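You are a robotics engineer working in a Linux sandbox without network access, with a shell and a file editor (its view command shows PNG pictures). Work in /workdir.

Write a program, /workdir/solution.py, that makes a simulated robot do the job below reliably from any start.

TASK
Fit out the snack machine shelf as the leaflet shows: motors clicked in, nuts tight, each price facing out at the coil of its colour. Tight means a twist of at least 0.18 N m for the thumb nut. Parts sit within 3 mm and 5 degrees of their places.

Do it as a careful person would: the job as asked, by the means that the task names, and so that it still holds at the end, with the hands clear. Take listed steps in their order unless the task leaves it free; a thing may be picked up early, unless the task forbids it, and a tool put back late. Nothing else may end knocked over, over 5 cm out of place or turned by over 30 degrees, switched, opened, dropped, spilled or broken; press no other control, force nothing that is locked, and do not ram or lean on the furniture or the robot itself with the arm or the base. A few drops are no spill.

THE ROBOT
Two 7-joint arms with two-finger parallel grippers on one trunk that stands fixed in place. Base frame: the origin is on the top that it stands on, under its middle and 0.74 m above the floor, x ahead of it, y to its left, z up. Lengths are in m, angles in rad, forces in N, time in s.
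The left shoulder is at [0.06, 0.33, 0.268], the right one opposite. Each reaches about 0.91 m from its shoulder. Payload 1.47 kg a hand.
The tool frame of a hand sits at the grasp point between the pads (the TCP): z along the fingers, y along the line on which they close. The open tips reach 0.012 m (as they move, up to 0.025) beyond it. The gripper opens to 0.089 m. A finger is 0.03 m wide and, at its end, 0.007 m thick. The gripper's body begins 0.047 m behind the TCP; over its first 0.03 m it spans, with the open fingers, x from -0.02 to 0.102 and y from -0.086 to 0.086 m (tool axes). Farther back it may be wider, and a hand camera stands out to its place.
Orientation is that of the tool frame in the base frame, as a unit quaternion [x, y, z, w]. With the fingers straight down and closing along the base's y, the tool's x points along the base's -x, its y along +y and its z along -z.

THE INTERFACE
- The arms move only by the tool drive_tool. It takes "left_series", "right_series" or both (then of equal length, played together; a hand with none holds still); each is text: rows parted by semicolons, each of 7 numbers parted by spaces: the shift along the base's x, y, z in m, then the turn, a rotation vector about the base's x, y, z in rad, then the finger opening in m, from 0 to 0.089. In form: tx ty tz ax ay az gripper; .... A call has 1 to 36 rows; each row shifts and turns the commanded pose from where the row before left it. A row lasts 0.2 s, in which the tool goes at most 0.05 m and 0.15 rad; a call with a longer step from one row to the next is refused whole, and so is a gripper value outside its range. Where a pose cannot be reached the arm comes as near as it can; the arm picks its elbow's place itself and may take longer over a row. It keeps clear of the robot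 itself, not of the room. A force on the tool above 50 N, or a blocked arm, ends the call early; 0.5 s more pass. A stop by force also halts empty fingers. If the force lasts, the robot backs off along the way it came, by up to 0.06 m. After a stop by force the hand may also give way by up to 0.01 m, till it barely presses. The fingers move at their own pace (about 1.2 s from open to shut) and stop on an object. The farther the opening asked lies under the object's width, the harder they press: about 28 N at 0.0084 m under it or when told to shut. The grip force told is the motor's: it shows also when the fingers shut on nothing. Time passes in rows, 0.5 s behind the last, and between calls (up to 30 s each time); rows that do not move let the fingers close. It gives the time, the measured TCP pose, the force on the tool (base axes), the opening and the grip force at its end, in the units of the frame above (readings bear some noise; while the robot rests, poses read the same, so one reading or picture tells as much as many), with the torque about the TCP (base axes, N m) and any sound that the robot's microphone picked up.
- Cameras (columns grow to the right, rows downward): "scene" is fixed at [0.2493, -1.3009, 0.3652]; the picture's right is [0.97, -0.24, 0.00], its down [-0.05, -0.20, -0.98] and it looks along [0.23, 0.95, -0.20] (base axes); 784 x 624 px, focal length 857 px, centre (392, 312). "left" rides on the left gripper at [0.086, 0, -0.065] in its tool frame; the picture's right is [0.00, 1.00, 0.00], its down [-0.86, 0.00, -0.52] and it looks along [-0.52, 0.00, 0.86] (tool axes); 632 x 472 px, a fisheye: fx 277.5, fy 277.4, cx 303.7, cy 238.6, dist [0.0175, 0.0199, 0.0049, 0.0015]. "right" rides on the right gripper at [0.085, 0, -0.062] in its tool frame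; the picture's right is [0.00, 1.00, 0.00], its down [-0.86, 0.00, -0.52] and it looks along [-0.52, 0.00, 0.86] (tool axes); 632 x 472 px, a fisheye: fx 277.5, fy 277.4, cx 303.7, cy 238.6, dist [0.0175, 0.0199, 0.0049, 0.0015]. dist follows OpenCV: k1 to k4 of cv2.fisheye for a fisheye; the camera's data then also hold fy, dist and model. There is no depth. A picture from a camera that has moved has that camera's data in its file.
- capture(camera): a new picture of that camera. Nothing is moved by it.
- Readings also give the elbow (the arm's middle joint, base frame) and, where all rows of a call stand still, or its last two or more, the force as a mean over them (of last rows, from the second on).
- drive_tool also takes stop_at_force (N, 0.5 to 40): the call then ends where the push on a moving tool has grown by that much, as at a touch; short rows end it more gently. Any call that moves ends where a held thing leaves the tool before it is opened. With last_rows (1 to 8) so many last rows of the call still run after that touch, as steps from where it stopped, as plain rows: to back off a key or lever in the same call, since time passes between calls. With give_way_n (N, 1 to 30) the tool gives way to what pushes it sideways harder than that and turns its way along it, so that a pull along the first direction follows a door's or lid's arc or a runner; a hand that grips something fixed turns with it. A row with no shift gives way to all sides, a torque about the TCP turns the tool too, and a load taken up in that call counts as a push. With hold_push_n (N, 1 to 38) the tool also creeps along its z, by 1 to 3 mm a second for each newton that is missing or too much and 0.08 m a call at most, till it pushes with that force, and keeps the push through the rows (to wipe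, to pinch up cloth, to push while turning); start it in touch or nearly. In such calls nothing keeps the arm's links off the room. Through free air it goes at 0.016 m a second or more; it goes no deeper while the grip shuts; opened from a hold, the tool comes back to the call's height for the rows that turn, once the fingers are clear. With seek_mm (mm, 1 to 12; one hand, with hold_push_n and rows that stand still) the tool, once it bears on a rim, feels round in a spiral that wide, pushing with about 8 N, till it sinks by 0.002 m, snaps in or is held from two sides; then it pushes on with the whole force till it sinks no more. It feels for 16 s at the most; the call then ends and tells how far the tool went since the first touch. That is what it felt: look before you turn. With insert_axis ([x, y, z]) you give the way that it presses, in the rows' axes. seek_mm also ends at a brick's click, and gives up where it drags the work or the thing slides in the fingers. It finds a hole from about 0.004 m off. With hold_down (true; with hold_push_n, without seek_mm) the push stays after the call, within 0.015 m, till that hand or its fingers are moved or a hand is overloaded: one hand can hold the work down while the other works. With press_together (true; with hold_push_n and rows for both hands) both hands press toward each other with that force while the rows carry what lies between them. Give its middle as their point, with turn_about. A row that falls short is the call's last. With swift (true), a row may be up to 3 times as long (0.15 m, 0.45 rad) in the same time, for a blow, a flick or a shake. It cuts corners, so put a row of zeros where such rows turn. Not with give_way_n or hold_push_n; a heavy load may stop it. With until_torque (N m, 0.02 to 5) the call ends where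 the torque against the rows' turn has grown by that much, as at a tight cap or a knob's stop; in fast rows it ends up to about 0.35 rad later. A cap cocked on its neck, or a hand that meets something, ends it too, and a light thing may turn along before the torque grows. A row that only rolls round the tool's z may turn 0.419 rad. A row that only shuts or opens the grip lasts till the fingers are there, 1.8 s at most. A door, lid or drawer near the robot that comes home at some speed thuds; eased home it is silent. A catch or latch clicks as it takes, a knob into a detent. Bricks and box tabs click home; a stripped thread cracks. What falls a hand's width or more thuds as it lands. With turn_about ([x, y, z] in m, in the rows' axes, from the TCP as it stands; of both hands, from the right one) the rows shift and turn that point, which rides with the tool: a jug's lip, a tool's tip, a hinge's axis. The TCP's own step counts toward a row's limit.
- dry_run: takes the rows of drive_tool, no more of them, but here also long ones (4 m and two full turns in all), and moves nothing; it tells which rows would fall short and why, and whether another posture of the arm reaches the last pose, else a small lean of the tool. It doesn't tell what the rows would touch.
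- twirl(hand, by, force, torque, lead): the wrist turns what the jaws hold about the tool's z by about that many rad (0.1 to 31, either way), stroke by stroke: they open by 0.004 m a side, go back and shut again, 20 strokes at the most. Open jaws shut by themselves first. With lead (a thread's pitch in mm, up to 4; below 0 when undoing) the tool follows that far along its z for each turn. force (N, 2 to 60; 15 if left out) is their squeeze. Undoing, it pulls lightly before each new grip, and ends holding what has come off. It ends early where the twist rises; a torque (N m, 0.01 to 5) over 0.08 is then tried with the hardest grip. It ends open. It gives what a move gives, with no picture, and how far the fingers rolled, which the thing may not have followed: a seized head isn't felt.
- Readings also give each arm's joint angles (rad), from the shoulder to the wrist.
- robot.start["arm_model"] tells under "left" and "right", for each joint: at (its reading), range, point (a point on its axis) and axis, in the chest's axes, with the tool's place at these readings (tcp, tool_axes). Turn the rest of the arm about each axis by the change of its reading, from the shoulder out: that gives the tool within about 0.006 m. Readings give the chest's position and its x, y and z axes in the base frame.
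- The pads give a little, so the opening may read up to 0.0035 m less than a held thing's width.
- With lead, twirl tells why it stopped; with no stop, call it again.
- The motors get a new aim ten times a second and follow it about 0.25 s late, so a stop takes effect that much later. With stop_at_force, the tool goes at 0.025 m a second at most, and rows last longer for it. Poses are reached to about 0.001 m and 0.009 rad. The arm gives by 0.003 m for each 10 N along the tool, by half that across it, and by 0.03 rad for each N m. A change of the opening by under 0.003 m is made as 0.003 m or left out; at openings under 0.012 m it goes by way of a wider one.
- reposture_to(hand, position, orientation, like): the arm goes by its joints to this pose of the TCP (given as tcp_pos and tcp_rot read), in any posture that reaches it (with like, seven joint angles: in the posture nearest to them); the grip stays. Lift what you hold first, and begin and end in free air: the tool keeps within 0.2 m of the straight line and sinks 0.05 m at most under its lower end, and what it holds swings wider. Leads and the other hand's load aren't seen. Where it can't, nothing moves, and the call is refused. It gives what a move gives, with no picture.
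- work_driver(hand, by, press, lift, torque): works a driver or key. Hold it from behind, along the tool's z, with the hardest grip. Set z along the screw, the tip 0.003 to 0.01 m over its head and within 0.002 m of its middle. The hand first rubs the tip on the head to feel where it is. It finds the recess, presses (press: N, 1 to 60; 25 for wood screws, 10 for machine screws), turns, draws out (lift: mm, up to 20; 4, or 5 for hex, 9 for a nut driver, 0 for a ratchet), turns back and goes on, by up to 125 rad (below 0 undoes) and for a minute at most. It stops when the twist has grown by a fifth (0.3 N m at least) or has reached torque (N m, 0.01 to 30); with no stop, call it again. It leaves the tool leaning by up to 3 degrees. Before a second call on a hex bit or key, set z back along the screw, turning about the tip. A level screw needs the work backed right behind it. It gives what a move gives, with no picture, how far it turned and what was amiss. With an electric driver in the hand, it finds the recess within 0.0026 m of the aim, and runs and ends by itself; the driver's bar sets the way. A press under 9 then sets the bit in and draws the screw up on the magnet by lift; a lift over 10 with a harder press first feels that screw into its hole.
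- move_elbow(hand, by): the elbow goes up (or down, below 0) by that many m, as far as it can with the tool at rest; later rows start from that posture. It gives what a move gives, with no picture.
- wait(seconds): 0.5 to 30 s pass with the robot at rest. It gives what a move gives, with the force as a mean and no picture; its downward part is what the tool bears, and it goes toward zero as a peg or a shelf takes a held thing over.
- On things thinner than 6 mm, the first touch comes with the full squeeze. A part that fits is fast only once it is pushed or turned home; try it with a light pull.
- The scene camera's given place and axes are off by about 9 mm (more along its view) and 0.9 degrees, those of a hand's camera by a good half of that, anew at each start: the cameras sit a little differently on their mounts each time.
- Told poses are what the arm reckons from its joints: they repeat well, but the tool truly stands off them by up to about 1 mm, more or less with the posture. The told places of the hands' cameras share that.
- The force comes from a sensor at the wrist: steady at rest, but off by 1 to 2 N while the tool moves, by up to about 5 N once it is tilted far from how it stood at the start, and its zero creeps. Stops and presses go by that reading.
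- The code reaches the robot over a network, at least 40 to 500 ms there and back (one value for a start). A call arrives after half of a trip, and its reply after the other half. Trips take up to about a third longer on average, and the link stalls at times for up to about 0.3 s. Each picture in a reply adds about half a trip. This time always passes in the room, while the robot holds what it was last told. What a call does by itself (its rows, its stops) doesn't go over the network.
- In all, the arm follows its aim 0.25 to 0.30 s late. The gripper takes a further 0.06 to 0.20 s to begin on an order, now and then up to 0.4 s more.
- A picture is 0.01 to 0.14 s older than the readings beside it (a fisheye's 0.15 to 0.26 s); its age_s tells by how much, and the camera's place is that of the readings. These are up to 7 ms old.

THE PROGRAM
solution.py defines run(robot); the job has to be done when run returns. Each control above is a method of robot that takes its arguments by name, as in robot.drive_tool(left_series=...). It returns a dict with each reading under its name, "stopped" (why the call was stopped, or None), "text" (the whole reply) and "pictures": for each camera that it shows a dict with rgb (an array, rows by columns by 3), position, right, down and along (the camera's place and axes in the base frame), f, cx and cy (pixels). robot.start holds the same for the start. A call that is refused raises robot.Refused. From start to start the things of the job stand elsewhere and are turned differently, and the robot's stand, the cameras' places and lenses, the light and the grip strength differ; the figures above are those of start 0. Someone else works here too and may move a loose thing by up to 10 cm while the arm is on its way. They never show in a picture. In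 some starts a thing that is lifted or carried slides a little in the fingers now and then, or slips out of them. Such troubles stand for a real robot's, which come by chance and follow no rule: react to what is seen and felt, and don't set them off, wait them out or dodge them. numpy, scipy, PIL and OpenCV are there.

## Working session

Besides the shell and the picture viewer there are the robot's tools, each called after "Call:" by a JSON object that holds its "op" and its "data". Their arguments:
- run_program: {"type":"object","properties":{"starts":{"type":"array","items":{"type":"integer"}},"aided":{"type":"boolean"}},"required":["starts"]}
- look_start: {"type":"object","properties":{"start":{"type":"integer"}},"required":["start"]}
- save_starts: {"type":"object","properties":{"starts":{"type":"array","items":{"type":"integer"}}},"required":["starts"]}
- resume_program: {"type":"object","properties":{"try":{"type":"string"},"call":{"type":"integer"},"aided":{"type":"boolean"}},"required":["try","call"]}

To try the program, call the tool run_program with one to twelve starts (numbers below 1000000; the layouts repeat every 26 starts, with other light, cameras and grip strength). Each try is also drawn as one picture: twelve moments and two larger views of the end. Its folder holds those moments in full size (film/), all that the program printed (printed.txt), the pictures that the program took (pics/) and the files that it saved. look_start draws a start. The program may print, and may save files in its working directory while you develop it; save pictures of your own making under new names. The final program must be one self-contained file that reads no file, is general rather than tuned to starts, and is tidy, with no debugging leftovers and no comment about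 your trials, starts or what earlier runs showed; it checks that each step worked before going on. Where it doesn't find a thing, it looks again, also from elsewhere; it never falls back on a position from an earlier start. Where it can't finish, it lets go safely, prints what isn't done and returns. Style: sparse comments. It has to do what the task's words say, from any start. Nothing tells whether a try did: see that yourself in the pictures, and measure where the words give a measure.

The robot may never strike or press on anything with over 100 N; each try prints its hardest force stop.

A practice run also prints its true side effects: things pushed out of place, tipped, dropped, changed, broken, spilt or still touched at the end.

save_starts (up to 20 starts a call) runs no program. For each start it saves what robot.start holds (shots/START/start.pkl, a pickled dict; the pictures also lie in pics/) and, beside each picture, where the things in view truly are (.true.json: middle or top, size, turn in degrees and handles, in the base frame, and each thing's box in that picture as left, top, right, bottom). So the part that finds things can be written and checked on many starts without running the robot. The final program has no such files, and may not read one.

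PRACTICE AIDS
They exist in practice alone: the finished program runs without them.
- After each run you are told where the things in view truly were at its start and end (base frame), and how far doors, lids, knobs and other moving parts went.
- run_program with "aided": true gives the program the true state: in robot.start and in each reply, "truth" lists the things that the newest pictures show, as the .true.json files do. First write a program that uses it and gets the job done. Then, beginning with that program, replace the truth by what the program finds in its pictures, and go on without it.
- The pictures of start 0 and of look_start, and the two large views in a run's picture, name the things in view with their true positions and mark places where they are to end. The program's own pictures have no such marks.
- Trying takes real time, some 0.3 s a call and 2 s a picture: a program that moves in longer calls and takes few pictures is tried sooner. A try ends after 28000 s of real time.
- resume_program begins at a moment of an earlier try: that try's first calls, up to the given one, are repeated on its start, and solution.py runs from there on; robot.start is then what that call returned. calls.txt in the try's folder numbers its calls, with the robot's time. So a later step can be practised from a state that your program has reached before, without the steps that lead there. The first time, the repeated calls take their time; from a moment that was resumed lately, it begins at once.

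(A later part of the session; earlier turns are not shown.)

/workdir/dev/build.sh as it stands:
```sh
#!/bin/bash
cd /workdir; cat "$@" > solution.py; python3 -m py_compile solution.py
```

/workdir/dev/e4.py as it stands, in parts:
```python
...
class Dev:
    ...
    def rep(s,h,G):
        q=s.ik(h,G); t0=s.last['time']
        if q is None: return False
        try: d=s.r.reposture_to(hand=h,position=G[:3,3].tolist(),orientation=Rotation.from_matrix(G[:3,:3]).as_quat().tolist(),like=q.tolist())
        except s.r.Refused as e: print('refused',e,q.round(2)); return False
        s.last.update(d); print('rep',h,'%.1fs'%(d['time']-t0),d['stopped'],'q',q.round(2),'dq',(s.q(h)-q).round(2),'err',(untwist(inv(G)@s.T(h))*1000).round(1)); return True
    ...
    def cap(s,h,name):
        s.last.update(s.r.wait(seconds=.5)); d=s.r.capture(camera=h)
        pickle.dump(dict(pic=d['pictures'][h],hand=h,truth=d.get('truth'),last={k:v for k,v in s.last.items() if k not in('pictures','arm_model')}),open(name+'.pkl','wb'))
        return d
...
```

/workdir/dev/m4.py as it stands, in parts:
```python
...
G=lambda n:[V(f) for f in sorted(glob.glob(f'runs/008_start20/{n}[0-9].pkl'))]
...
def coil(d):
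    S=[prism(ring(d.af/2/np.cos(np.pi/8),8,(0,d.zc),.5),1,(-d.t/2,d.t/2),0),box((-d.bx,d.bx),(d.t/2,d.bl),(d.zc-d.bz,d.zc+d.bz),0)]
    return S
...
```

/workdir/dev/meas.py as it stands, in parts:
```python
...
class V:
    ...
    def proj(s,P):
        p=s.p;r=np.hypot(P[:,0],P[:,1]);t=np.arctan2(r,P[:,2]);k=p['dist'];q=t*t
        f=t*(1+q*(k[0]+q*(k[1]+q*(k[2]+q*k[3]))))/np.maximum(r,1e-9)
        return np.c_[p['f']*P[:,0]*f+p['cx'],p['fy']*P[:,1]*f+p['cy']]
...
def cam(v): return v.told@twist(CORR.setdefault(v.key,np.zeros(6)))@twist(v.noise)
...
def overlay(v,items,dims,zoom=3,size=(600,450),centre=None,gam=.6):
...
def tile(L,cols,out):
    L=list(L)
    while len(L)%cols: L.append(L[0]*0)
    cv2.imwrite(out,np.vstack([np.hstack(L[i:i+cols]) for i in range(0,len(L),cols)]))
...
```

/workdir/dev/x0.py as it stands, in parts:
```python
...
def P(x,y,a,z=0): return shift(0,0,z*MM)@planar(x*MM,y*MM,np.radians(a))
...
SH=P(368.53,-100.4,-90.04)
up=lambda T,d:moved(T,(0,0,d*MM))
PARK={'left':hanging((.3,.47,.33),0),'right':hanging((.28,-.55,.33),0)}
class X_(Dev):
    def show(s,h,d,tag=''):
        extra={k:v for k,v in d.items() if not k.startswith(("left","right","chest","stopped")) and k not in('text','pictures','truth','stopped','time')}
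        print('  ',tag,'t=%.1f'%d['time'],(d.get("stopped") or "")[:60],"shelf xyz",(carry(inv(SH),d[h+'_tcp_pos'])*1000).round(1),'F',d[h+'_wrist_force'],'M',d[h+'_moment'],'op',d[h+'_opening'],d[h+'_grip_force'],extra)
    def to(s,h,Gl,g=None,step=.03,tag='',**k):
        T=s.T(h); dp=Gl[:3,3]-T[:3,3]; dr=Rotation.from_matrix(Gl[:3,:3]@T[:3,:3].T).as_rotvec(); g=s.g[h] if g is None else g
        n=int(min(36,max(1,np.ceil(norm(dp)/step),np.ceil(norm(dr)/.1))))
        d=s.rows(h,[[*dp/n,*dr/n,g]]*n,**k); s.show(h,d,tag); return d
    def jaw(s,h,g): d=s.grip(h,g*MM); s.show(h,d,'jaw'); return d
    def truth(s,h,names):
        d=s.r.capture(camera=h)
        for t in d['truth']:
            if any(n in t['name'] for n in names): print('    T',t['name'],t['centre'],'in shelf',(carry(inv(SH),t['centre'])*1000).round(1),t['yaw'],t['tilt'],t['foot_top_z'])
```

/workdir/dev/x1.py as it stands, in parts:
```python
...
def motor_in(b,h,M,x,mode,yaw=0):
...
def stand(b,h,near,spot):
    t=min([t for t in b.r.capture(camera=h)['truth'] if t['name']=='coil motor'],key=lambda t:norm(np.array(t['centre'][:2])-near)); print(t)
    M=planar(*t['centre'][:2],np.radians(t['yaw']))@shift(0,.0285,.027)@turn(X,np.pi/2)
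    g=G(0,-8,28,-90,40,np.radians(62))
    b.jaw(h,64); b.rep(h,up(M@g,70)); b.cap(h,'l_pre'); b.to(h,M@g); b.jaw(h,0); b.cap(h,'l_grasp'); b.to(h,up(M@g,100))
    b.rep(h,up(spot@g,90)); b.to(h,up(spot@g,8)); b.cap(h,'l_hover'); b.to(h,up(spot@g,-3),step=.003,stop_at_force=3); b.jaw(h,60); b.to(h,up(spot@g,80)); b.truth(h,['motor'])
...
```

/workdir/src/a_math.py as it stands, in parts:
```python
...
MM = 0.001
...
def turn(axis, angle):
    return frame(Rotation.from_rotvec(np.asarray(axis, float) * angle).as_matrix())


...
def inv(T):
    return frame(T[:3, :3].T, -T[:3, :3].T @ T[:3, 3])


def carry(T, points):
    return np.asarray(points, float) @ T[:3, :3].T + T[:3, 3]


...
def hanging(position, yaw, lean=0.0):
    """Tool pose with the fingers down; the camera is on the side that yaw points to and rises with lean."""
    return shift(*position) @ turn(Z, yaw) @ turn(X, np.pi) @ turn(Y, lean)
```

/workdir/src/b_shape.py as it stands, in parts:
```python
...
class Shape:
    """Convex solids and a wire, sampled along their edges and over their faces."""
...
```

Call:
{"op": "resume_program", "data": {"try": "009_start20", "call": 52, "aided": true}}

```text
start 20: the program ran to its end; ended at 231 s after 92 calls; force stops 0; side effects: none; picture: runs/010_start20/film.png
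truly, at the start (base frame, m): snack machine shelf middle [0.37, -0.1, 0.039], turned -90.0 degrees; lane divider middle [0.375, 0.38, 0.036], turned -96.0 degrees; lane divider middle [0.37, 0.337, 0.036], turned -96.0 degrees; red snack coil middle [0.535, 0.263, 0.028], turned 175.0 degrees; red price tag middle [0.365, -0.385, 0.021], turned -89.0 degrees; yellow snack coil middle [0.313, 0.259, 0.028], turned -86.0 degrees; yellow price tag middle [0.255, -0.387, 0.021], turned -89.0 degrees; green snack coil middle [0.304, 0.069, 0.028], turned -96.0 degrees; green price tag middle [0.31, -0.386, 0.021], turned -89.0 degrees; motor cover middle [0.477, -0.449, 0.011], turned -81.0 degrees; coil motor middle [0.171, -0.149, 0.02], turned 164.0 degrees; coil motor middle [0.258, -0.293, 0.029], turned -83.0 degrees; coil motor middle [0.516, -0.264, 0.02], turned -113.0 degrees; thumb nut middle [0.326, -0.54, 0.008], turned 70.0 degrees; thumb nut middle [0.382, -0.484, 0.008], turned 155.0 degrees; leaflet middle [0.674, -0.1, 0.133], turned -90.0 degrees
truly, at the end (base frame, m): snack machine shelf middle [0.37, -0.1, 0.039], turned -90.0 degrees; lane divider middle [0.351, -0.064, 0.034], turned -90.0 degrees; lane divider middle [0.351, -0.136, 0.034], turned -90.0 degrees; red snack coil middle [0.535, 0.263, 0.028], turned 175.0 degrees; red price tag middle [0.365, -0.385, 0.021], turned -89.0 degrees; yellow snack coil middle [0.313, 0.259, 0.028], turned -86.0 degrees; yellow price tag middle [0.255, -0.387, 0.021], turned -89.0 degrees; green snack coil middle [0.304, 0.069, 0.028], turned -96.0 degrees; green price tag middle [0.31, -0.386, 0.021], turned -89.0 degrees; motor cover middle [0.477, -0.449, 0.011], turned -81.0 degrees; coil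 motor middle [0.25, -0.263, 0.02], turned 63.0 degrees; coil motor middle [0.469, -0.1, 0.035], turned -90.0 degrees; coil motor middle [0.406, -0.284, 0.02], turned 133.0 degrees; thumb nut middle [0.326, -0.54, 0.008], turned 70.0 degrees; thumb nut middle [0.382, -0.484, 0.008], turned 155.0 degrees; leaflet middle [0.674, -0.1, 0.133], turned -90.0 degrees
.06, 0.02, 0.03] op 0.04 27.5 {}
   jaw t=197.7  shelf xyz [ 108.3 -141.2   97.5] F [-0.1, -0.4, 0.7] M [0.06, 0.01, 0.03] op 0.0605 0.1 {}
    t=198.7  shelf xyz [ 108.1 -140.4   98.5] F [0.1, -0.6, 0.6] M [0.08, 0.04, 0.04] op 0.0605 0.0 {}
    T motor cover [0.477, -0.449, 0.011] in shelf [348.5 108.7  11. ] -81.0 0 [0.0, 0.021]
    T coil motor [0.25, -0.263, 0.02] in shelf [ 162.7 -118.4   20. ] 63.0 90 [0.0, 0.04]
    T coil motor [0.469, -0.1, 0.035] in shelf [ -0.5 100.5  35. ] -90.0 0 [0.006, 0.063]
    T coil motor [0.406, -0.284, 0.02] in shelf [183.6  37.6  20. ] 133.0 90 [0.0, 0.039]
   jaw t=200.5  shelf xyz [ 107.8 -139.6   98.2] F [-0.1, -0.6, 0.4] M [0.08, 0.0, 0.04] op 0.0445 0.0 {}
rep right 3.1s None q [ 0.15 -0.71  0.    2.94 -0.    0.92  1.72] dq [-0.02  0.    0.02 -0.    0.02 -0.01 -0.02] err [ 0.2 -0.5  0.4  1.4 -4.2  1.4]
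    t=204.8  shelf xyz [192.9 -69.1  70.5] F [-0.2, -0.3, 0.3] M [0.05, -0.03, 0.01] op 0.0445 0.0 {}
   jaw t=206.6  shelf xyz [192.8 -69.1  70.7] F [0.1, -0.2, 0.3] M [0.03, 0.0, 0.0] op 0.0 22.4 {}
    t=208.2  shelf xyz [192.1 -68.4 179.6] F [-0.2, -0.1, 0.5] M [0.02, -0.04, 0.0] op 0.0 22.6 {}
rep right 4.0s None q [ 0.63  0.18  0.    1.94  0.    1.02 -0.94] dq [-0.1   0.    0.1  -0.01 -0.02  0.01  0.01] err [ 0.7 -0.1 -0.1  2.8 -0.  -0.7]
    t=213.6  shelf xyz [-71.7 106.7 115.4] F [-0.1, -0.1, 0.7] M [0.01, -0.02, 0.0] op 0.0 22.3 {}
    t=214.6  shelf xyz [-71.7 107.  111.4] F [0.1, -0.3, 0.6] M [0.05, 0.0, 0.0] op 0.0 22.2 {}
   down t=219.7  shelf xyz [-71.6 107.2  73.3] F [-0.3, 0.0, 0.7] M [-0.01, -0.06, 0.01] op 0.0 22.2 {}
   | []
   hold t=222.1  shelf xyz [-73.  108.8  38.1] F [-3.6, -2.3, 17.2] M [-0.29, 0.13, 0.02] op 0.0 22.1 {}
   | []
   hold t=224.5  shelf xyz [-73.1 109.4  38.4] F [-13.7, -11.3, 38.4] M [0.22, 0.42, 0.1] op 0.0 22.3 {}
   | []
   jaw t=228.4  shelf xyz [-73.2 107.4  36. ] F [-3.4, 0.3, -1.0] M [0.02, 0.04, 0.03] op 0.0341 0.1 {}
    t=230.2  shelf xyz [-70.4 106.2 159.4] F [-0.3, 0.0, 0.3] M [-0.01, -0.05, 0.0] op 0.0341 0.1 {}
    T snack machine shelf [0.37, -0.1, 0.039] in shelf [-0.4  1.5 39. ] -90.0 0 [0.0, 0.077]
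    T motor cover [0.477, -0.449, 0.011] in shelf [348.5 108.7  11. ] -81.0 0 [0.0, 0.021]
    T coil motor [0.25, -0.263, 0.02] in shelf [ 162.7 -118.4   20. ] 63.0 90 [0.0, 0.04]
    T coil motor [0.469, -0.1, 0.035] in shelf [ -0.5 100.5  35. ] -90.0 0 [0.006, 0.063]
    T coil motor [0.406, -0.284, 0.02] in shelf [183.6  37.6  20. ] 133.0 90 [0.0, 0.039]
```

```bash
cd /workdir; cut -c1-260 runs/010_start20/printed.txt | grep -v '^    T motor cover\|T snack' | head -62
```

```text
   jaw t=76.0  shelf xyz [449.1 -88.3 329.7] F [0.0, 0.1, 0.3] M [-0.02, -0.01, 0.0] op 0.0445 0.0 {}
rep right 3.7s None q [ 0.18 -0.92  0.    3.03 -0.    1.03  1.63] dq [-0.02  0.    0.02 -0.    0.02 -0.   -0.02] err [-0.2 -0.1  0.3  0.   0.  -3.1]
    t=80.9  shelf xyz [ 192.5 -104.1   70.6] F [-0.3, -0.4, 0.4] M [0.06, -0.06, 0.0] op 0.0445 0.0 {}
   jaw t=82.5  shelf xyz [ 192.4 -104.2   70.6] F [-0.2, -0.5, 0.7] M [0.02, -0.04, 0.0] op 0.0241 28.3 {}
    t=84.1  shelf xyz [ 192.5 -103.6  179. ] F [-0.2, -0.1, -0.7] M [0.02, -0.05, -0.01] op 0.0241 27.6 {}
rep right 2.2s None q [0.51 0.06 0.   2.1  0.   0.98 2.08] dq [-0.05  0.    0.05 -0.   -0.01  0.    0.  ] err [-0.5 -0.1  0.1  0.   2.8 -0.7]
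    t=87.7  shelf xyz [  0.6 106.9 115.1] F [-0.4, 0.0, -0.6] M [0.01, -0.07, 0.0] op 0.0241 27.7 {}
    t=88.7  shelf xyz [ -0.3 106.9 111.9] F [-0.3, -0.2, -0.7] M [0.03, -0.05, -0.01] op 0.0241 28.0 {}
   down t=94.0 stopped in row 14 (right hand): the force on the tool change shelf xyz [ -0.1 107.5  77.8] F [-0.5, -0.4, 1.3] M [0.09, 0.0, 0.0] op 0.0241 27.8 {}
   | ["stopped in row 14 (right hand): the force on the tool changed by as much as was asked; the commanded pose now lies on the row's line, as far along as the tool got"]
   press t=95.5 stopped in row 4 (right hand): the force on the tool changed shelf xyz [ -0.2 107.6  77.8] F [-0.4, -0.3, 1.3] M [0.04, 0.02, 0.01] op 0.0241 27.4 {}
   | ["stopped in row 4 (right hand): the force on the tool changed by as much as was asked; the commanded pose now lies on the row's line, as far along as the tool got"]
   press t=97.5 stopped in row 6 (right hand): the force on the tool changed shelf xyz [ -0.3 107.6  77.6] F [-0.2, -0.1, 1.5] M [0.04, -0.04, 0.0] op 0.0241 27.7 {}
   | ["stopped in row 6 (right hand): the force on the tool changed by as much as was asked; the commanded pose now lies on the row's line, as far along as the tool got"]
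   press t=99.8 stopped in row 7 (right hand): the force on the tool changed shelf xyz [  0.  107.5  76.2] F [-0.7, -0.2, 1.4] M [0.01, 0.0, -0.01] op 0.0241 27.9 {'heard': 'snap'}
   | ['heard: snap', "stopped in row 7 (right hand): the force on the tool changed by as much as was asked; the commanded pose now lies on the row's line, as far along as the tool got"]
   press t=102.4 stopped in row 8 (right hand): the force on the tool changed shelf xyz [  0.  107.5  76.2] F [-0.8, -0.3, 1.2] M [0.03, 0.01, -0.01] op 0.0241 27.7 {}
   | ["stopped in row 8 (right hand): the force on the tool changed by as much as was asked; the commanded pose now lies on the row's line, as far along as the tool got"]
   jaw t=105.2  shelf xyz [  0.  107.5  76.2] F [-0.4, -0.4, 0.7] M [0.06, -0.06, 0.0] op 0.0345 0.1 {}
    t=106.9  shelf xyz [  0.5 106.2 175.8] F [-0.3, -0.4, 0.2] M [0.06, -0.06, -0.01] op 0.0345 0.0 {}
    T coil motor [0.171, -0.149, 0.02] in shelf [  48.7 -197.5   20. ] 164.0 90 [0.0, 0.039]
    T coil motor [0.469, -0.1, 0.035] in shelf [ -0.5 100.5  35. ] -90.0 0 [0.006, 0.063]
    T coil motor [0.516, -0.264, 0.02] in shelf [163.5 147.6  20. ] -113.0 90 [0.0, 0.039]
rep right 3.4s None q [ 0.15 -0.1   0.    2.49 -0.1   0.46  0.24] dq [ 0.   -0.   -0.    0.    0.01 -0.   -0.01] err [-0.2  0.1 -0.   2.3  1.  -1.7]
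{'name': 'coil motor', 'centre': [0.516, -0.264, 0.02], 'size': [0.04, 0.039, 0.057], 'yaw': -113.0, 'tilt': 90, 'foot_top_z': [0.0, 0.039]}
   jaw t=112.3  shelf xyz [163.6 145.  155.2] F [-0.1, -0.6, 0.3] M [0.08, -0.02, 0.03] op 0.0644 0.2 {}
rep right 3.2s None q [ 0.16 -0.01  0.    2.55 -0.97  0.31 -1.69] dq [ 0.02  0.   -0.03 -0.   -0.01 -0.    0.01] err [ 0.5 -0.4  0.4  1.4 -2.4  1.1]
    t=118.6  shelf xyz [159.8 138.3  39.5] F [0.2, -0.3, 0.6] M [0.03, 0.05, 0.02] op 0.0644 0.1 {}
   jaw t=120.4  shelf xyz [159.6 138.   39.3] F [-0.1, -0.4, 0.8] M [0.06, 0.02, 0.04] op 0.04 28.0 {}
    t=123.8  shelf xyz [159.6 137.7 140.4] F [-0.2, -0.4, -0.6] M [0.05, -0.01, 0.03] op 0.04 27.6 {}
no ik [ 0.29 -0.29  0.13]
    t=129.7  shelf xyz [181.7 -16.2  74.2] F [-0.2, -0.6, -0.7] M [0.03, 0.03, 0.08] op 0.04 28.6 {}
    t=137.4  shelf xyz [182.2 -16.7  73.8] F [-0.2, -0.6, -0.2] M [0.02, 0.09, 0.07] op 0.04 28.1 {}
   jaw t=139.0  shelf xyz [182.  -16.5  74.2] F [-0.3, -0.6, 0.9] M [0.02, 0.06, 0.07] op 0.0605 0.0 {}
    t=140.0  shelf xyz [182.  -16.4  74.1] F [-0.3, -0.7, 0.9] M [0.03, 0.06, 0.09] op 0.0605 0.0 {}
    T coil motor [0.171, -0.149, 0.02] in shelf [  48.7 -197.5   20. ] 164.0 90 [0.0, 0.039]
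    T coil motor [0.469, -0.1, 0.035] in shelf [ -0.5 100.5  35. ] -90.0 0 [0.006, 0.063]
    T coil motor [0.406, -0.284, 0.02] in shelf [183.6  37.6  20. ] 133.0 90 [0.0, 0.039]
   jaw t=141.8  shelf xyz [182.  -16.5  74.1] F [-0.4, -0.9, 0.9] M [0.05, 0.06, 0.1] op 0.0445 0.2 {}
rep right 4.3s None q [ 0.15 -0.71  0.    2.94 -0.    0.92  1.72] dq [-0.02 -0.    0.02  0.    0.02 -0.   -0.01] err [ 0.   0.3 -0.1  2.8 -0.  -0. ]
    t=147.5  shelf xyz [192.5 -68.7  69.8] F [-0.2, -0.4, 0.6] M [0.06, -0.03, 0.0] op 0.0445 0.1 {}
   jaw t=149.1  shelf xyz [192.4 -68.8  69.9] F [-0.1, -0.3, 0.4] M [0.05, -0.02, 0.0] op 0.0 21.9 {}
    t=150.7  shelf xyz [192.9 -68.6 179.6] F [-0.1, -0.4, 0.1] M [0.06, -0.03, -0.01] op 0.0 22.2 {}
rep right 4.3s None q [ 0.36 -0.04  0.    2.21 -0.    0.97 -1.21] dq [ 0.01  0.01 -0.   -0.01 -0.    0.01  0.  ] err [ 0.1 -0.2  0.5  2.8 -5.7  2.1]
    t=156.4  shelf xyz [ 72.  107.5 116. ] F [-0.1, -0.2, 0.3] M [0.03, -0.02, -0.01] op 0.0 21.6 {}
    t=157.4  shelf xyz [ 71.9 106.9 111.8] F [-0.1, -0.2, 0.4] M [0.02, -0.01, 0.0] op 0.0 22.1 {}
   down t=162.7  shelf xyz [ 72.1 107.   72.4] F [-0.3, -0.3, 0.5] M [0.04, -0.05, 0.0] op 0.0 22.3 {}
   | []
   hold t=165.1  shelf xyz [ 71.5 108.4  38.3] F [-6.9, -4.3, 20.7] M [0.3, 0.22, 0.03] op 0.0 21.8 {}
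   | []
   hold t=167.5  shelf xyz [ 71.5 108.7  38.3] F [-13.1, -3.8, 36.6] M [-0.52, 0.35, -0.02] op 0.0 21.8 {}
   | []
   jaw t=171.3  shelf xyz [ 71.8 107.4  36.5] F [-2.9, -0.4, -1.8] M [0.04, 0.03, 0.06] op 0.0335 0.1 {}
    t=173.1  shelf xyz [ 72.2 106.7 160.5] F [-0.2, -0.2, 0.6] M [0.03, -0.04, 0.0] op 0.0341 0.1 {}
    T coil motor [0.171, -0.149, 0.02] in shelf [  48.7 -197.5   20. ] 164.0 90 [0.0, 0.039]
    T coil motor [0.469, -0.1, 0.035] in shelf [ -0.5 100.5  35. ] -90.0 0 [0.006, 0.063]
    T coil motor [0.406, -0.284, 0.02] in shelf [183.6  37.6  20. ] 133.0 90 [0.0, 0.039]
rep right 3.6s None q [ 1.91 -1.9  -0.8   3.11 -1.04  1.73  0.83] dq [-0.09  0.08  0.03  0.01  0.05 -0.1  -0.06] err [ 0.3 -0.4  0.  -0.4 -1.  -4.2]
{'name': 'coil motor', 'centre': [0.171, -0.149, 0.02], 'size': [0.04, 0.039, 0.057], 'yaw': 164.0, 'tilt': 90, 'foot_top_z': [0.0, 0.039]}
   jaw t=178.7  shelf xyz [  50.7 -198.7  155.4] F [-0.1, -0.7, 0.3] M [0.09, -0.02, 0.0] op 0.064 0.0 {}
rep right 2.8s None q [ 1.12 -0.24  0.    2.65 -0.09  1.22 -0.13] dq [-0.03  0.    0.03 -0.    0.01 -0.   -0.01] err [ 0.2  0.5  0.1  2.2 -0.8  1.1]
    t=184.6  shelf xyz [  38.8 -194.8   39.8] F [-0.4, -0.5, 0.5] M [0.09, -0.08, 0.01] op 0.064 0.0 {}
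```

View /workdir/runs/010_start20/film.png

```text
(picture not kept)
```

```bash
cd /workdir; cat > dev/m5.py <<'E'
exec(open('/workdir/dev/m4.py').read().split("if __name__")[0])
from scipy.optimize import minimize
Ts=pickle.load(open('dev/coilT.pkl','rb'))
def wire(p,t):
    R,y0,pitch,zc=p; a=1.5*np.pi+2*np.pi*t
    return np.c_[R*np.cos(a),y0-pitch*t,zc+R*np.sin(a)]*MM
out=[]
for c,T,n in zip(('green','yellow','red'),Ts,(7,5,4)):
    vs=G(c)
    for v in vs:
        l=np.log(v.im+8); v.g=cv2.GaussianBlur(l[...,2]-l[...,0],(0,0),1.2); v.g-=cv2.GaussianBlur(v.g,(0,0),8)
    def score(x):
        s=0
        for v in vs:
            u=v.proj(carry(inv(cam(v))@T@turn(Z,x[4]*.01),wire(x[:4],np.arange(.3,n-.3,.02)))).astype('f4')
            s=s+cv2.remap(v.g,u[None,:,0],u[None,:,1],cv2.INTER_CUBIC)[0]
        return -s.mean()
    r=min((minimize(score,[25.5,y0,160/n,27.2,0.01],method='Powell') for y0 in(-3,-5,-7)),key=lambda r:r.fun)
    print(c,r.x,r.fun,r.x[2]*n)
    p=r.x[:4]
    for k in (1,2):
        v=vs[k]; dims=dict(af=54.3,zc=27.2,t=12,bx=4,bz=5,bl=28)
        mk=lambda d:Shape(coil(type('D',(),d)),3,wire(p,np.arange(0,n,.02))/MM,2)
        out.append(overlay(v,[dict(make=mk,T=T@turn(Z,r.x[4]*.01),views=vs)],dims,2.4,(900,300),(0,-60,27),.8))
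tile(out,2,'v/a.png')
E
python3 dev/m5.py; grep -n "" runs/010_start20/calls.txt | sed -n '66,74p'
```

```text
green [25.09 -4.22 22.87 28.79 -3.45] -0.17890719 160.07533479709124
yellow [22.01 -4.37 32.21 31.43 -1.36] -0.21679285 161.04077184923466
red [25.29 -4.01 39.91 28.22  0.15] -0.5521009 159.62337099463153
66:66 99.8 s drive_tool
67:67 102.4 s drive_tool
68:68 103.6 s wait
69:69 103.9 s capture
70:70 105.2 s drive_tool
71:71 106.9 s drive_tool
72:72 107.1 s capture
73:73 110.3 s reposture_to
74:74 110.6 s capture
```

View /workdir/v/a.png

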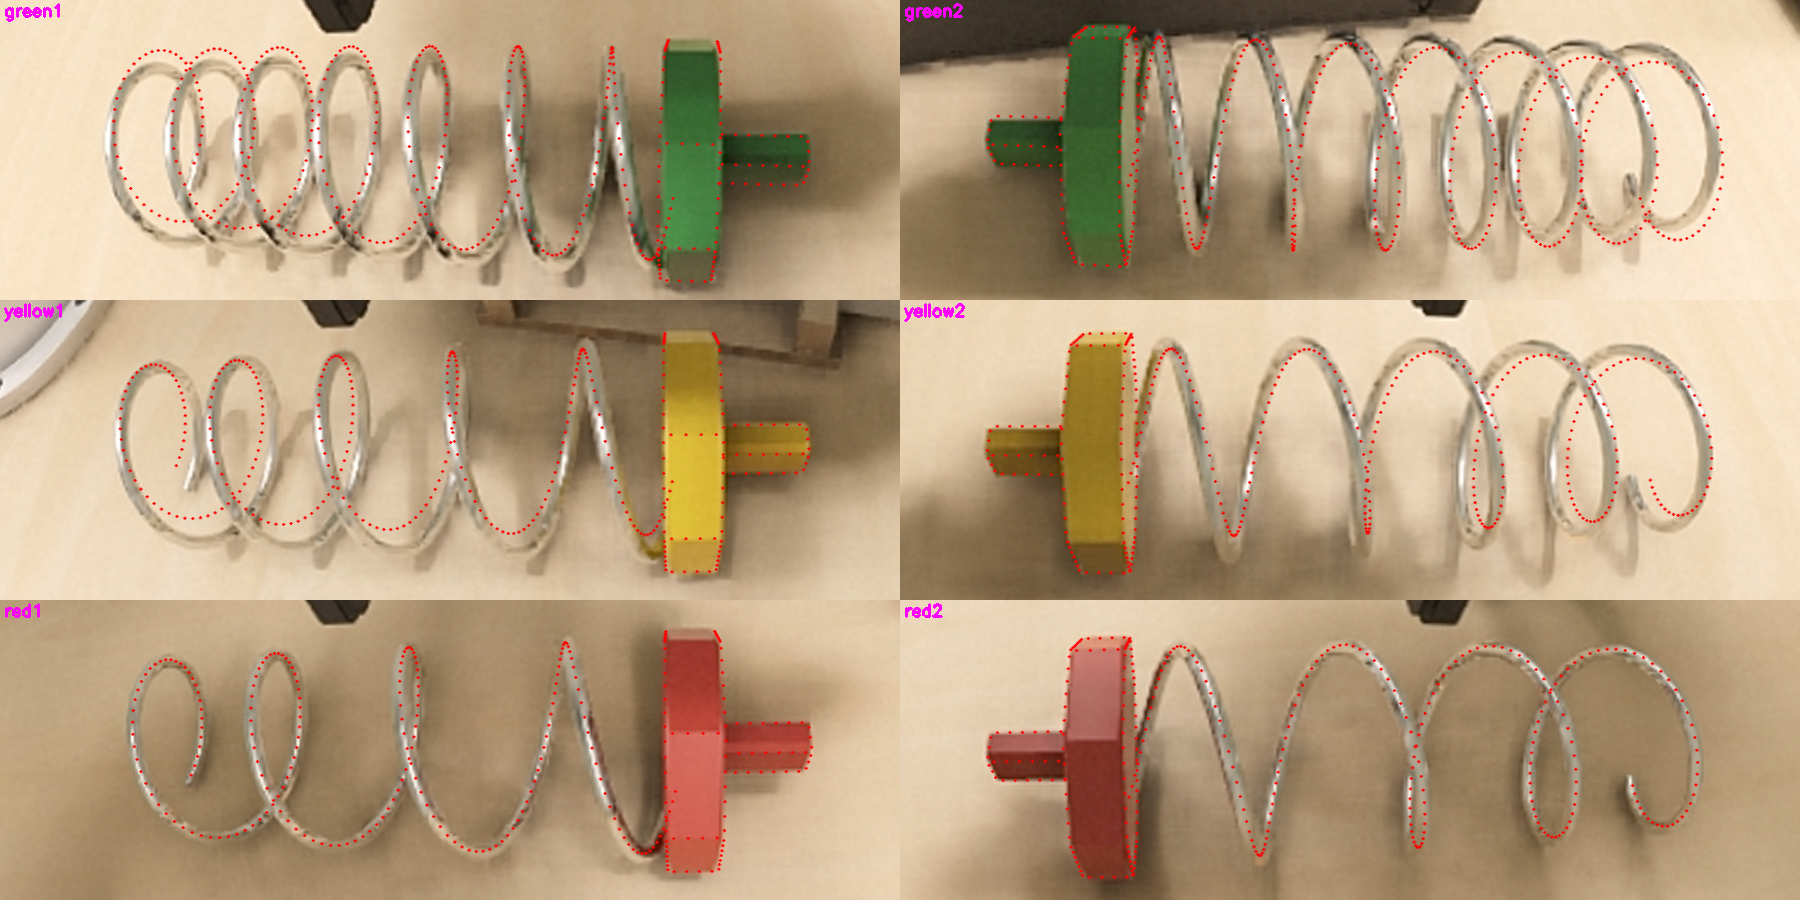

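```bash
cd /workdir; python3 - <<'E'
s=open('dev/x1.py').read().split('def run')[0]
s+='''
def coil_in(b,h,C,x,n,yaw):
    w=12+.6*160/n
    g=G(0,6-w/2,40,yaw,w)
    b.jaw(h,w+10); b.rep(h,up(C@g,70)); b.to(h,up(C@g,30)); b.cap(h,'c_pre%d'%n); b.to(h,C@g,step=.01); b.jaw(h,0); b.cap(h,'c_grasp%d'%n); b.to(h,up(C@g,110)); b.show(h,b.r.wait(seconds=.6),'wait'); b.cap(h,'c_up%d'%n)
    goal=SH@P(x,64.5,0,6)@g
    b.rep(h,up(goal,110)); b.to(h,up(goal,34)); b.to(h,up(goal,28)); b.cap(h,'c_hover%d'%n)
    d=b.to(h,up(goal,-3),step=.003,tag='down',stop_at_force=4); b.cap(h,'c_down%d'%n)
    b.jaw(h,b.last[h+'_opening']*1000+4); b.to(h,up(goal,30),step=.01); b.to(h,up(goal,100)); b.truth(h,['snack'])
def run(robot):
    b=X_(robot); h='right'
    S=P(520,-290,90); stand(b,h,(.516,-.264),S)
    motor_in(b,h,S,72,1,180)
    b.rep(h,hanging((.25,-.15,.2),0)); stand(b,h,(.171,-.149),S)
    motor_in(b,h,S,-72,1,180)
    b.rep(h,PARK[h]); h='left'
    coil_in(b,h,P(372.5,60.6,-96.5),72,7,0)
    coil_in(b,h,P(382.3,263.8,-85.6),0,5,0)
    coil_in(b,h,P(528.9,193.6,175),-72,4,180)
    b.rep(h,PARK[h])
'''
open('dev/x1.py','w').write(s)
E
bash dev/build.sh src/a_math.py src/c_kin.py dev/e4.py dev/x0.py dev/x1.py
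```

```text
(no output)
```

Call:
{"op": "resume_program", "data": {"try": "010_start20", "call": 73, "aided": true}}

```text
start 20: the program ran to its end; ended at 336 s after 150 calls; force stops 0; side effects: none; picture: runs/011_start20/film.png
truly, at the start (base frame, m): snack machine shelf middle [0.37, -0.1, 0.039], turned -90.0 degrees; lane divider middle [0.375, 0.38, 0.036], turned -96.0 degrees; lane divider middle [0.37, 0.337, 0.036], turned -96.0 degrees; red snack coil middle [0.535, 0.263, 0.028], turned 175.0 degrees; red price tag middle [0.365, -0.385, 0.021], turned -89.0 degrees; yellow snack coil middle [0.313, 0.259, 0.028], turned -86.0 degrees; yellow price tag middle [0.255, -0.387, 0.021], turned -89.0 degrees; green snack coil middle [0.304, 0.069, 0.028], turned -96.0 degrees; green price tag middle [0.31, -0.386, 0.021], turned -89.0 degrees; motor cover middle [0.477, -0.449, 0.011], turned -81.0 degrees; coil motor middle [0.171, -0.149, 0.02], turned 164.0 degrees; coil motor middle [0.258, -0.293, 0.029], turned -83.0 degrees; coil motor middle [0.516, -0.264, 0.02], turned -113.0 degrees; thumb nut middle [0.326, -0.54, 0.008], turned 70.0 degrees; thumb nut middle [0.382, -0.484, 0.008], turned 155.0 degrees; leaflet middle [0.674, -0.1, 0.133], turned -90.0 degrees
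truly, at the end (base frame, m): snack machine shelf middle [0.37, -0.1, 0.039], turned -90.0 degrees; lane divider middle [0.351, -0.064, 0.034], turned -90.0 degrees; lane divider middle [0.351, -0.136, 0.034], turned -90.0 degrees; red snack coil middle [0.494, 0.285, 0.028], turned -14.0 degrees; red price tag middle [0.365, -0.385, 0.021], turned -89.0 degrees; yellow snack coil middle [0.363, -0.096, 0.034], turned -92.0 degrees; yellow price tag middle [0.255, -0.387, 0.021], turned -89.0 degrees; green snack coil middle [0.364, -0.171, 0.034], turned -91.0 degrees; green price tag middle [0.31, -0.386, 0.021], turned -89.0 degrees; motor cover middle [0.477, -0.449, 0.011], turned -81.0 degrees; coil motor middle [0.483, -0.251, 0.029], turned 85.0 degrees; coil motor middle [0.469, -0.1, 0.035], turned -90.0 degrees; coil motor middle [0.529, -0.355, 0.02], turned -28.0 degrees; thumb nut middle [0.326, -0.54, 0.008], turned 70.0 degrees; thumb nut middle [0.382, -0.484, 0.008], turned 155.0 degrees; divider rack middle [0.373, 0.358, 0.011], turned -96.0 degrees
{}
    T snack machine shelf [0.37, -0.1, 0.039] in shelf [-0.4  1.5 39. ] -90.0 0 [0.0, 0.077]
    T red snack coil [0.535, 0.263, 0.028] in shelf [-363.5  166.2   28. ] 175.0 0 [-0.001, 0.056]
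    T yellow snack coil [0.363, -0.096, 0.034] in shelf [-4.4 -5.5 34. ] -92.0 0 [0.005, 0.062]
    T green snack coil [0.364, -0.171, 0.034] in shelf [70.6 -4.5 34. ] -91.0 0 [0.005, 0.062]
   jaw t=298.1  shelf xyz [  1.   54.7 168.9] F [0.0, 0.1, 0.1] M [-0.04, 0.01, 0.0] op 0.0456 0.0 {}
rep left 2.8s None q [ 0.26  0.17  0.    2.12 -0.    0.85  0.17] dq [ 0.01 -0.   -0.01 -0.    0.01  0.   -0.  ] err [-0.1  1.1 -0.3 -4.   0.2  0.8]
    t=302.1  shelf xyz [-305.6  162.1   94.2] F [0.1, 0.0, 0.5] M [-0.02, 0.01, 0.0] op 0.0456 0.0 {}
    t=305.3  shelf xyz [-306.5  161.5   63.3] F [0.2, 0.0, 0.3] M [-0.03, 0.03, 0.0] op 0.0456 0.1 {}
   jaw t=308.1  shelf xyz [-306.9  161.5   63.5] F [0.0, -0.2, 0.4] M [-0.07, 0.04, -0.01] op 0.036 26.8 {}
    t=311.5 stopped in row 4 (left hand): the held thing left the tool;  shelf xyz [-306.6  161.3  173.9] F [0.1, -0.1, 0.2] M [-0.02, 0.02, -0.01] op 0.0 2.9 {}
   wait t=312.8  shelf xyz [-306.5  161.3  173.9] F [0.1, 0.1, 0.2] M [-0.04, 0.03, -0.01] op 0.0 21.2 {}
rep left 3.8s None q [ 0.78  0.18  0.    1.97 -0.    1.    2.35] dq [-0.01  0.    0.01 -0.   -0.    0.    0.  ] err [-0.4  0.5 -0.1  0.   0.  -3.5]
    t=319.3  shelf xyz [-72.5  51.5 103.5] F [0.3, -0.1, 0.2] M [0.0, 0.05, -0.01] op 0.0 21.2 {}
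    t=320.3  shelf xyz [-72.2  52.6  97.2] F [-0.1, 0.2, 0.2] M [-0.03, 0.0, -0.01] op 0.0 21.6 {}
   down t=325.0  shelf xyz [-72.   53.1  66.7] F [0.2, 0.0, 0.3] M [-0.02, 0.04, -0.01] op 0.0 21.5 {}
   jaw t=328.4  shelf xyz [-72.   53.1  66.8] F [0.1, 0.2, 0.3] M [-0.06, 0.01, -0.01] op 0.004 0.1 {}
    t=330.1  shelf xyz [-71.8  53.   99.7] F [0.1, 0.3, 0.1] M [-0.06, 0.02, -0.01] op 0.004 0.1 {}
    t=331.5  shelf xyz [-72.2  51.8 170.3] F [0.4, 0.0, 0.2] M [-0.02, 0.07, -0.01] op 0.004 0.1 {}
    T snack machine shelf [0.37, -0.1, 0.039] in shelf [-0.4  1.5 39. ] -90.0 0 [0.0, 0.077]
    T red snack coil [0.494, 0.285, 0.028] in shelf [-385.5  125.2   28. ] -14.0 180 [-0.001, 0.056]
    T yellow snack coil [0.363, -0.096, 0.034] in shelf [-4.4 -5.5 34. ] -92.0 0 [0.005, 0.062]
    T green snack coil [0.364, -0.171, 0.034] in shelf [70.6 -4.5 34. ] -91.0 0 [0.005, 0.062]
rep left 4.6s None q [-0.53 -0.69  0.    2.34 -0.    1.49 -0.53] dq [ 0.02  0.   -0.02  0.   -0.01 -0.    0.01] err [-0.1  0.   0.8 -4.   2.   2. ]
```

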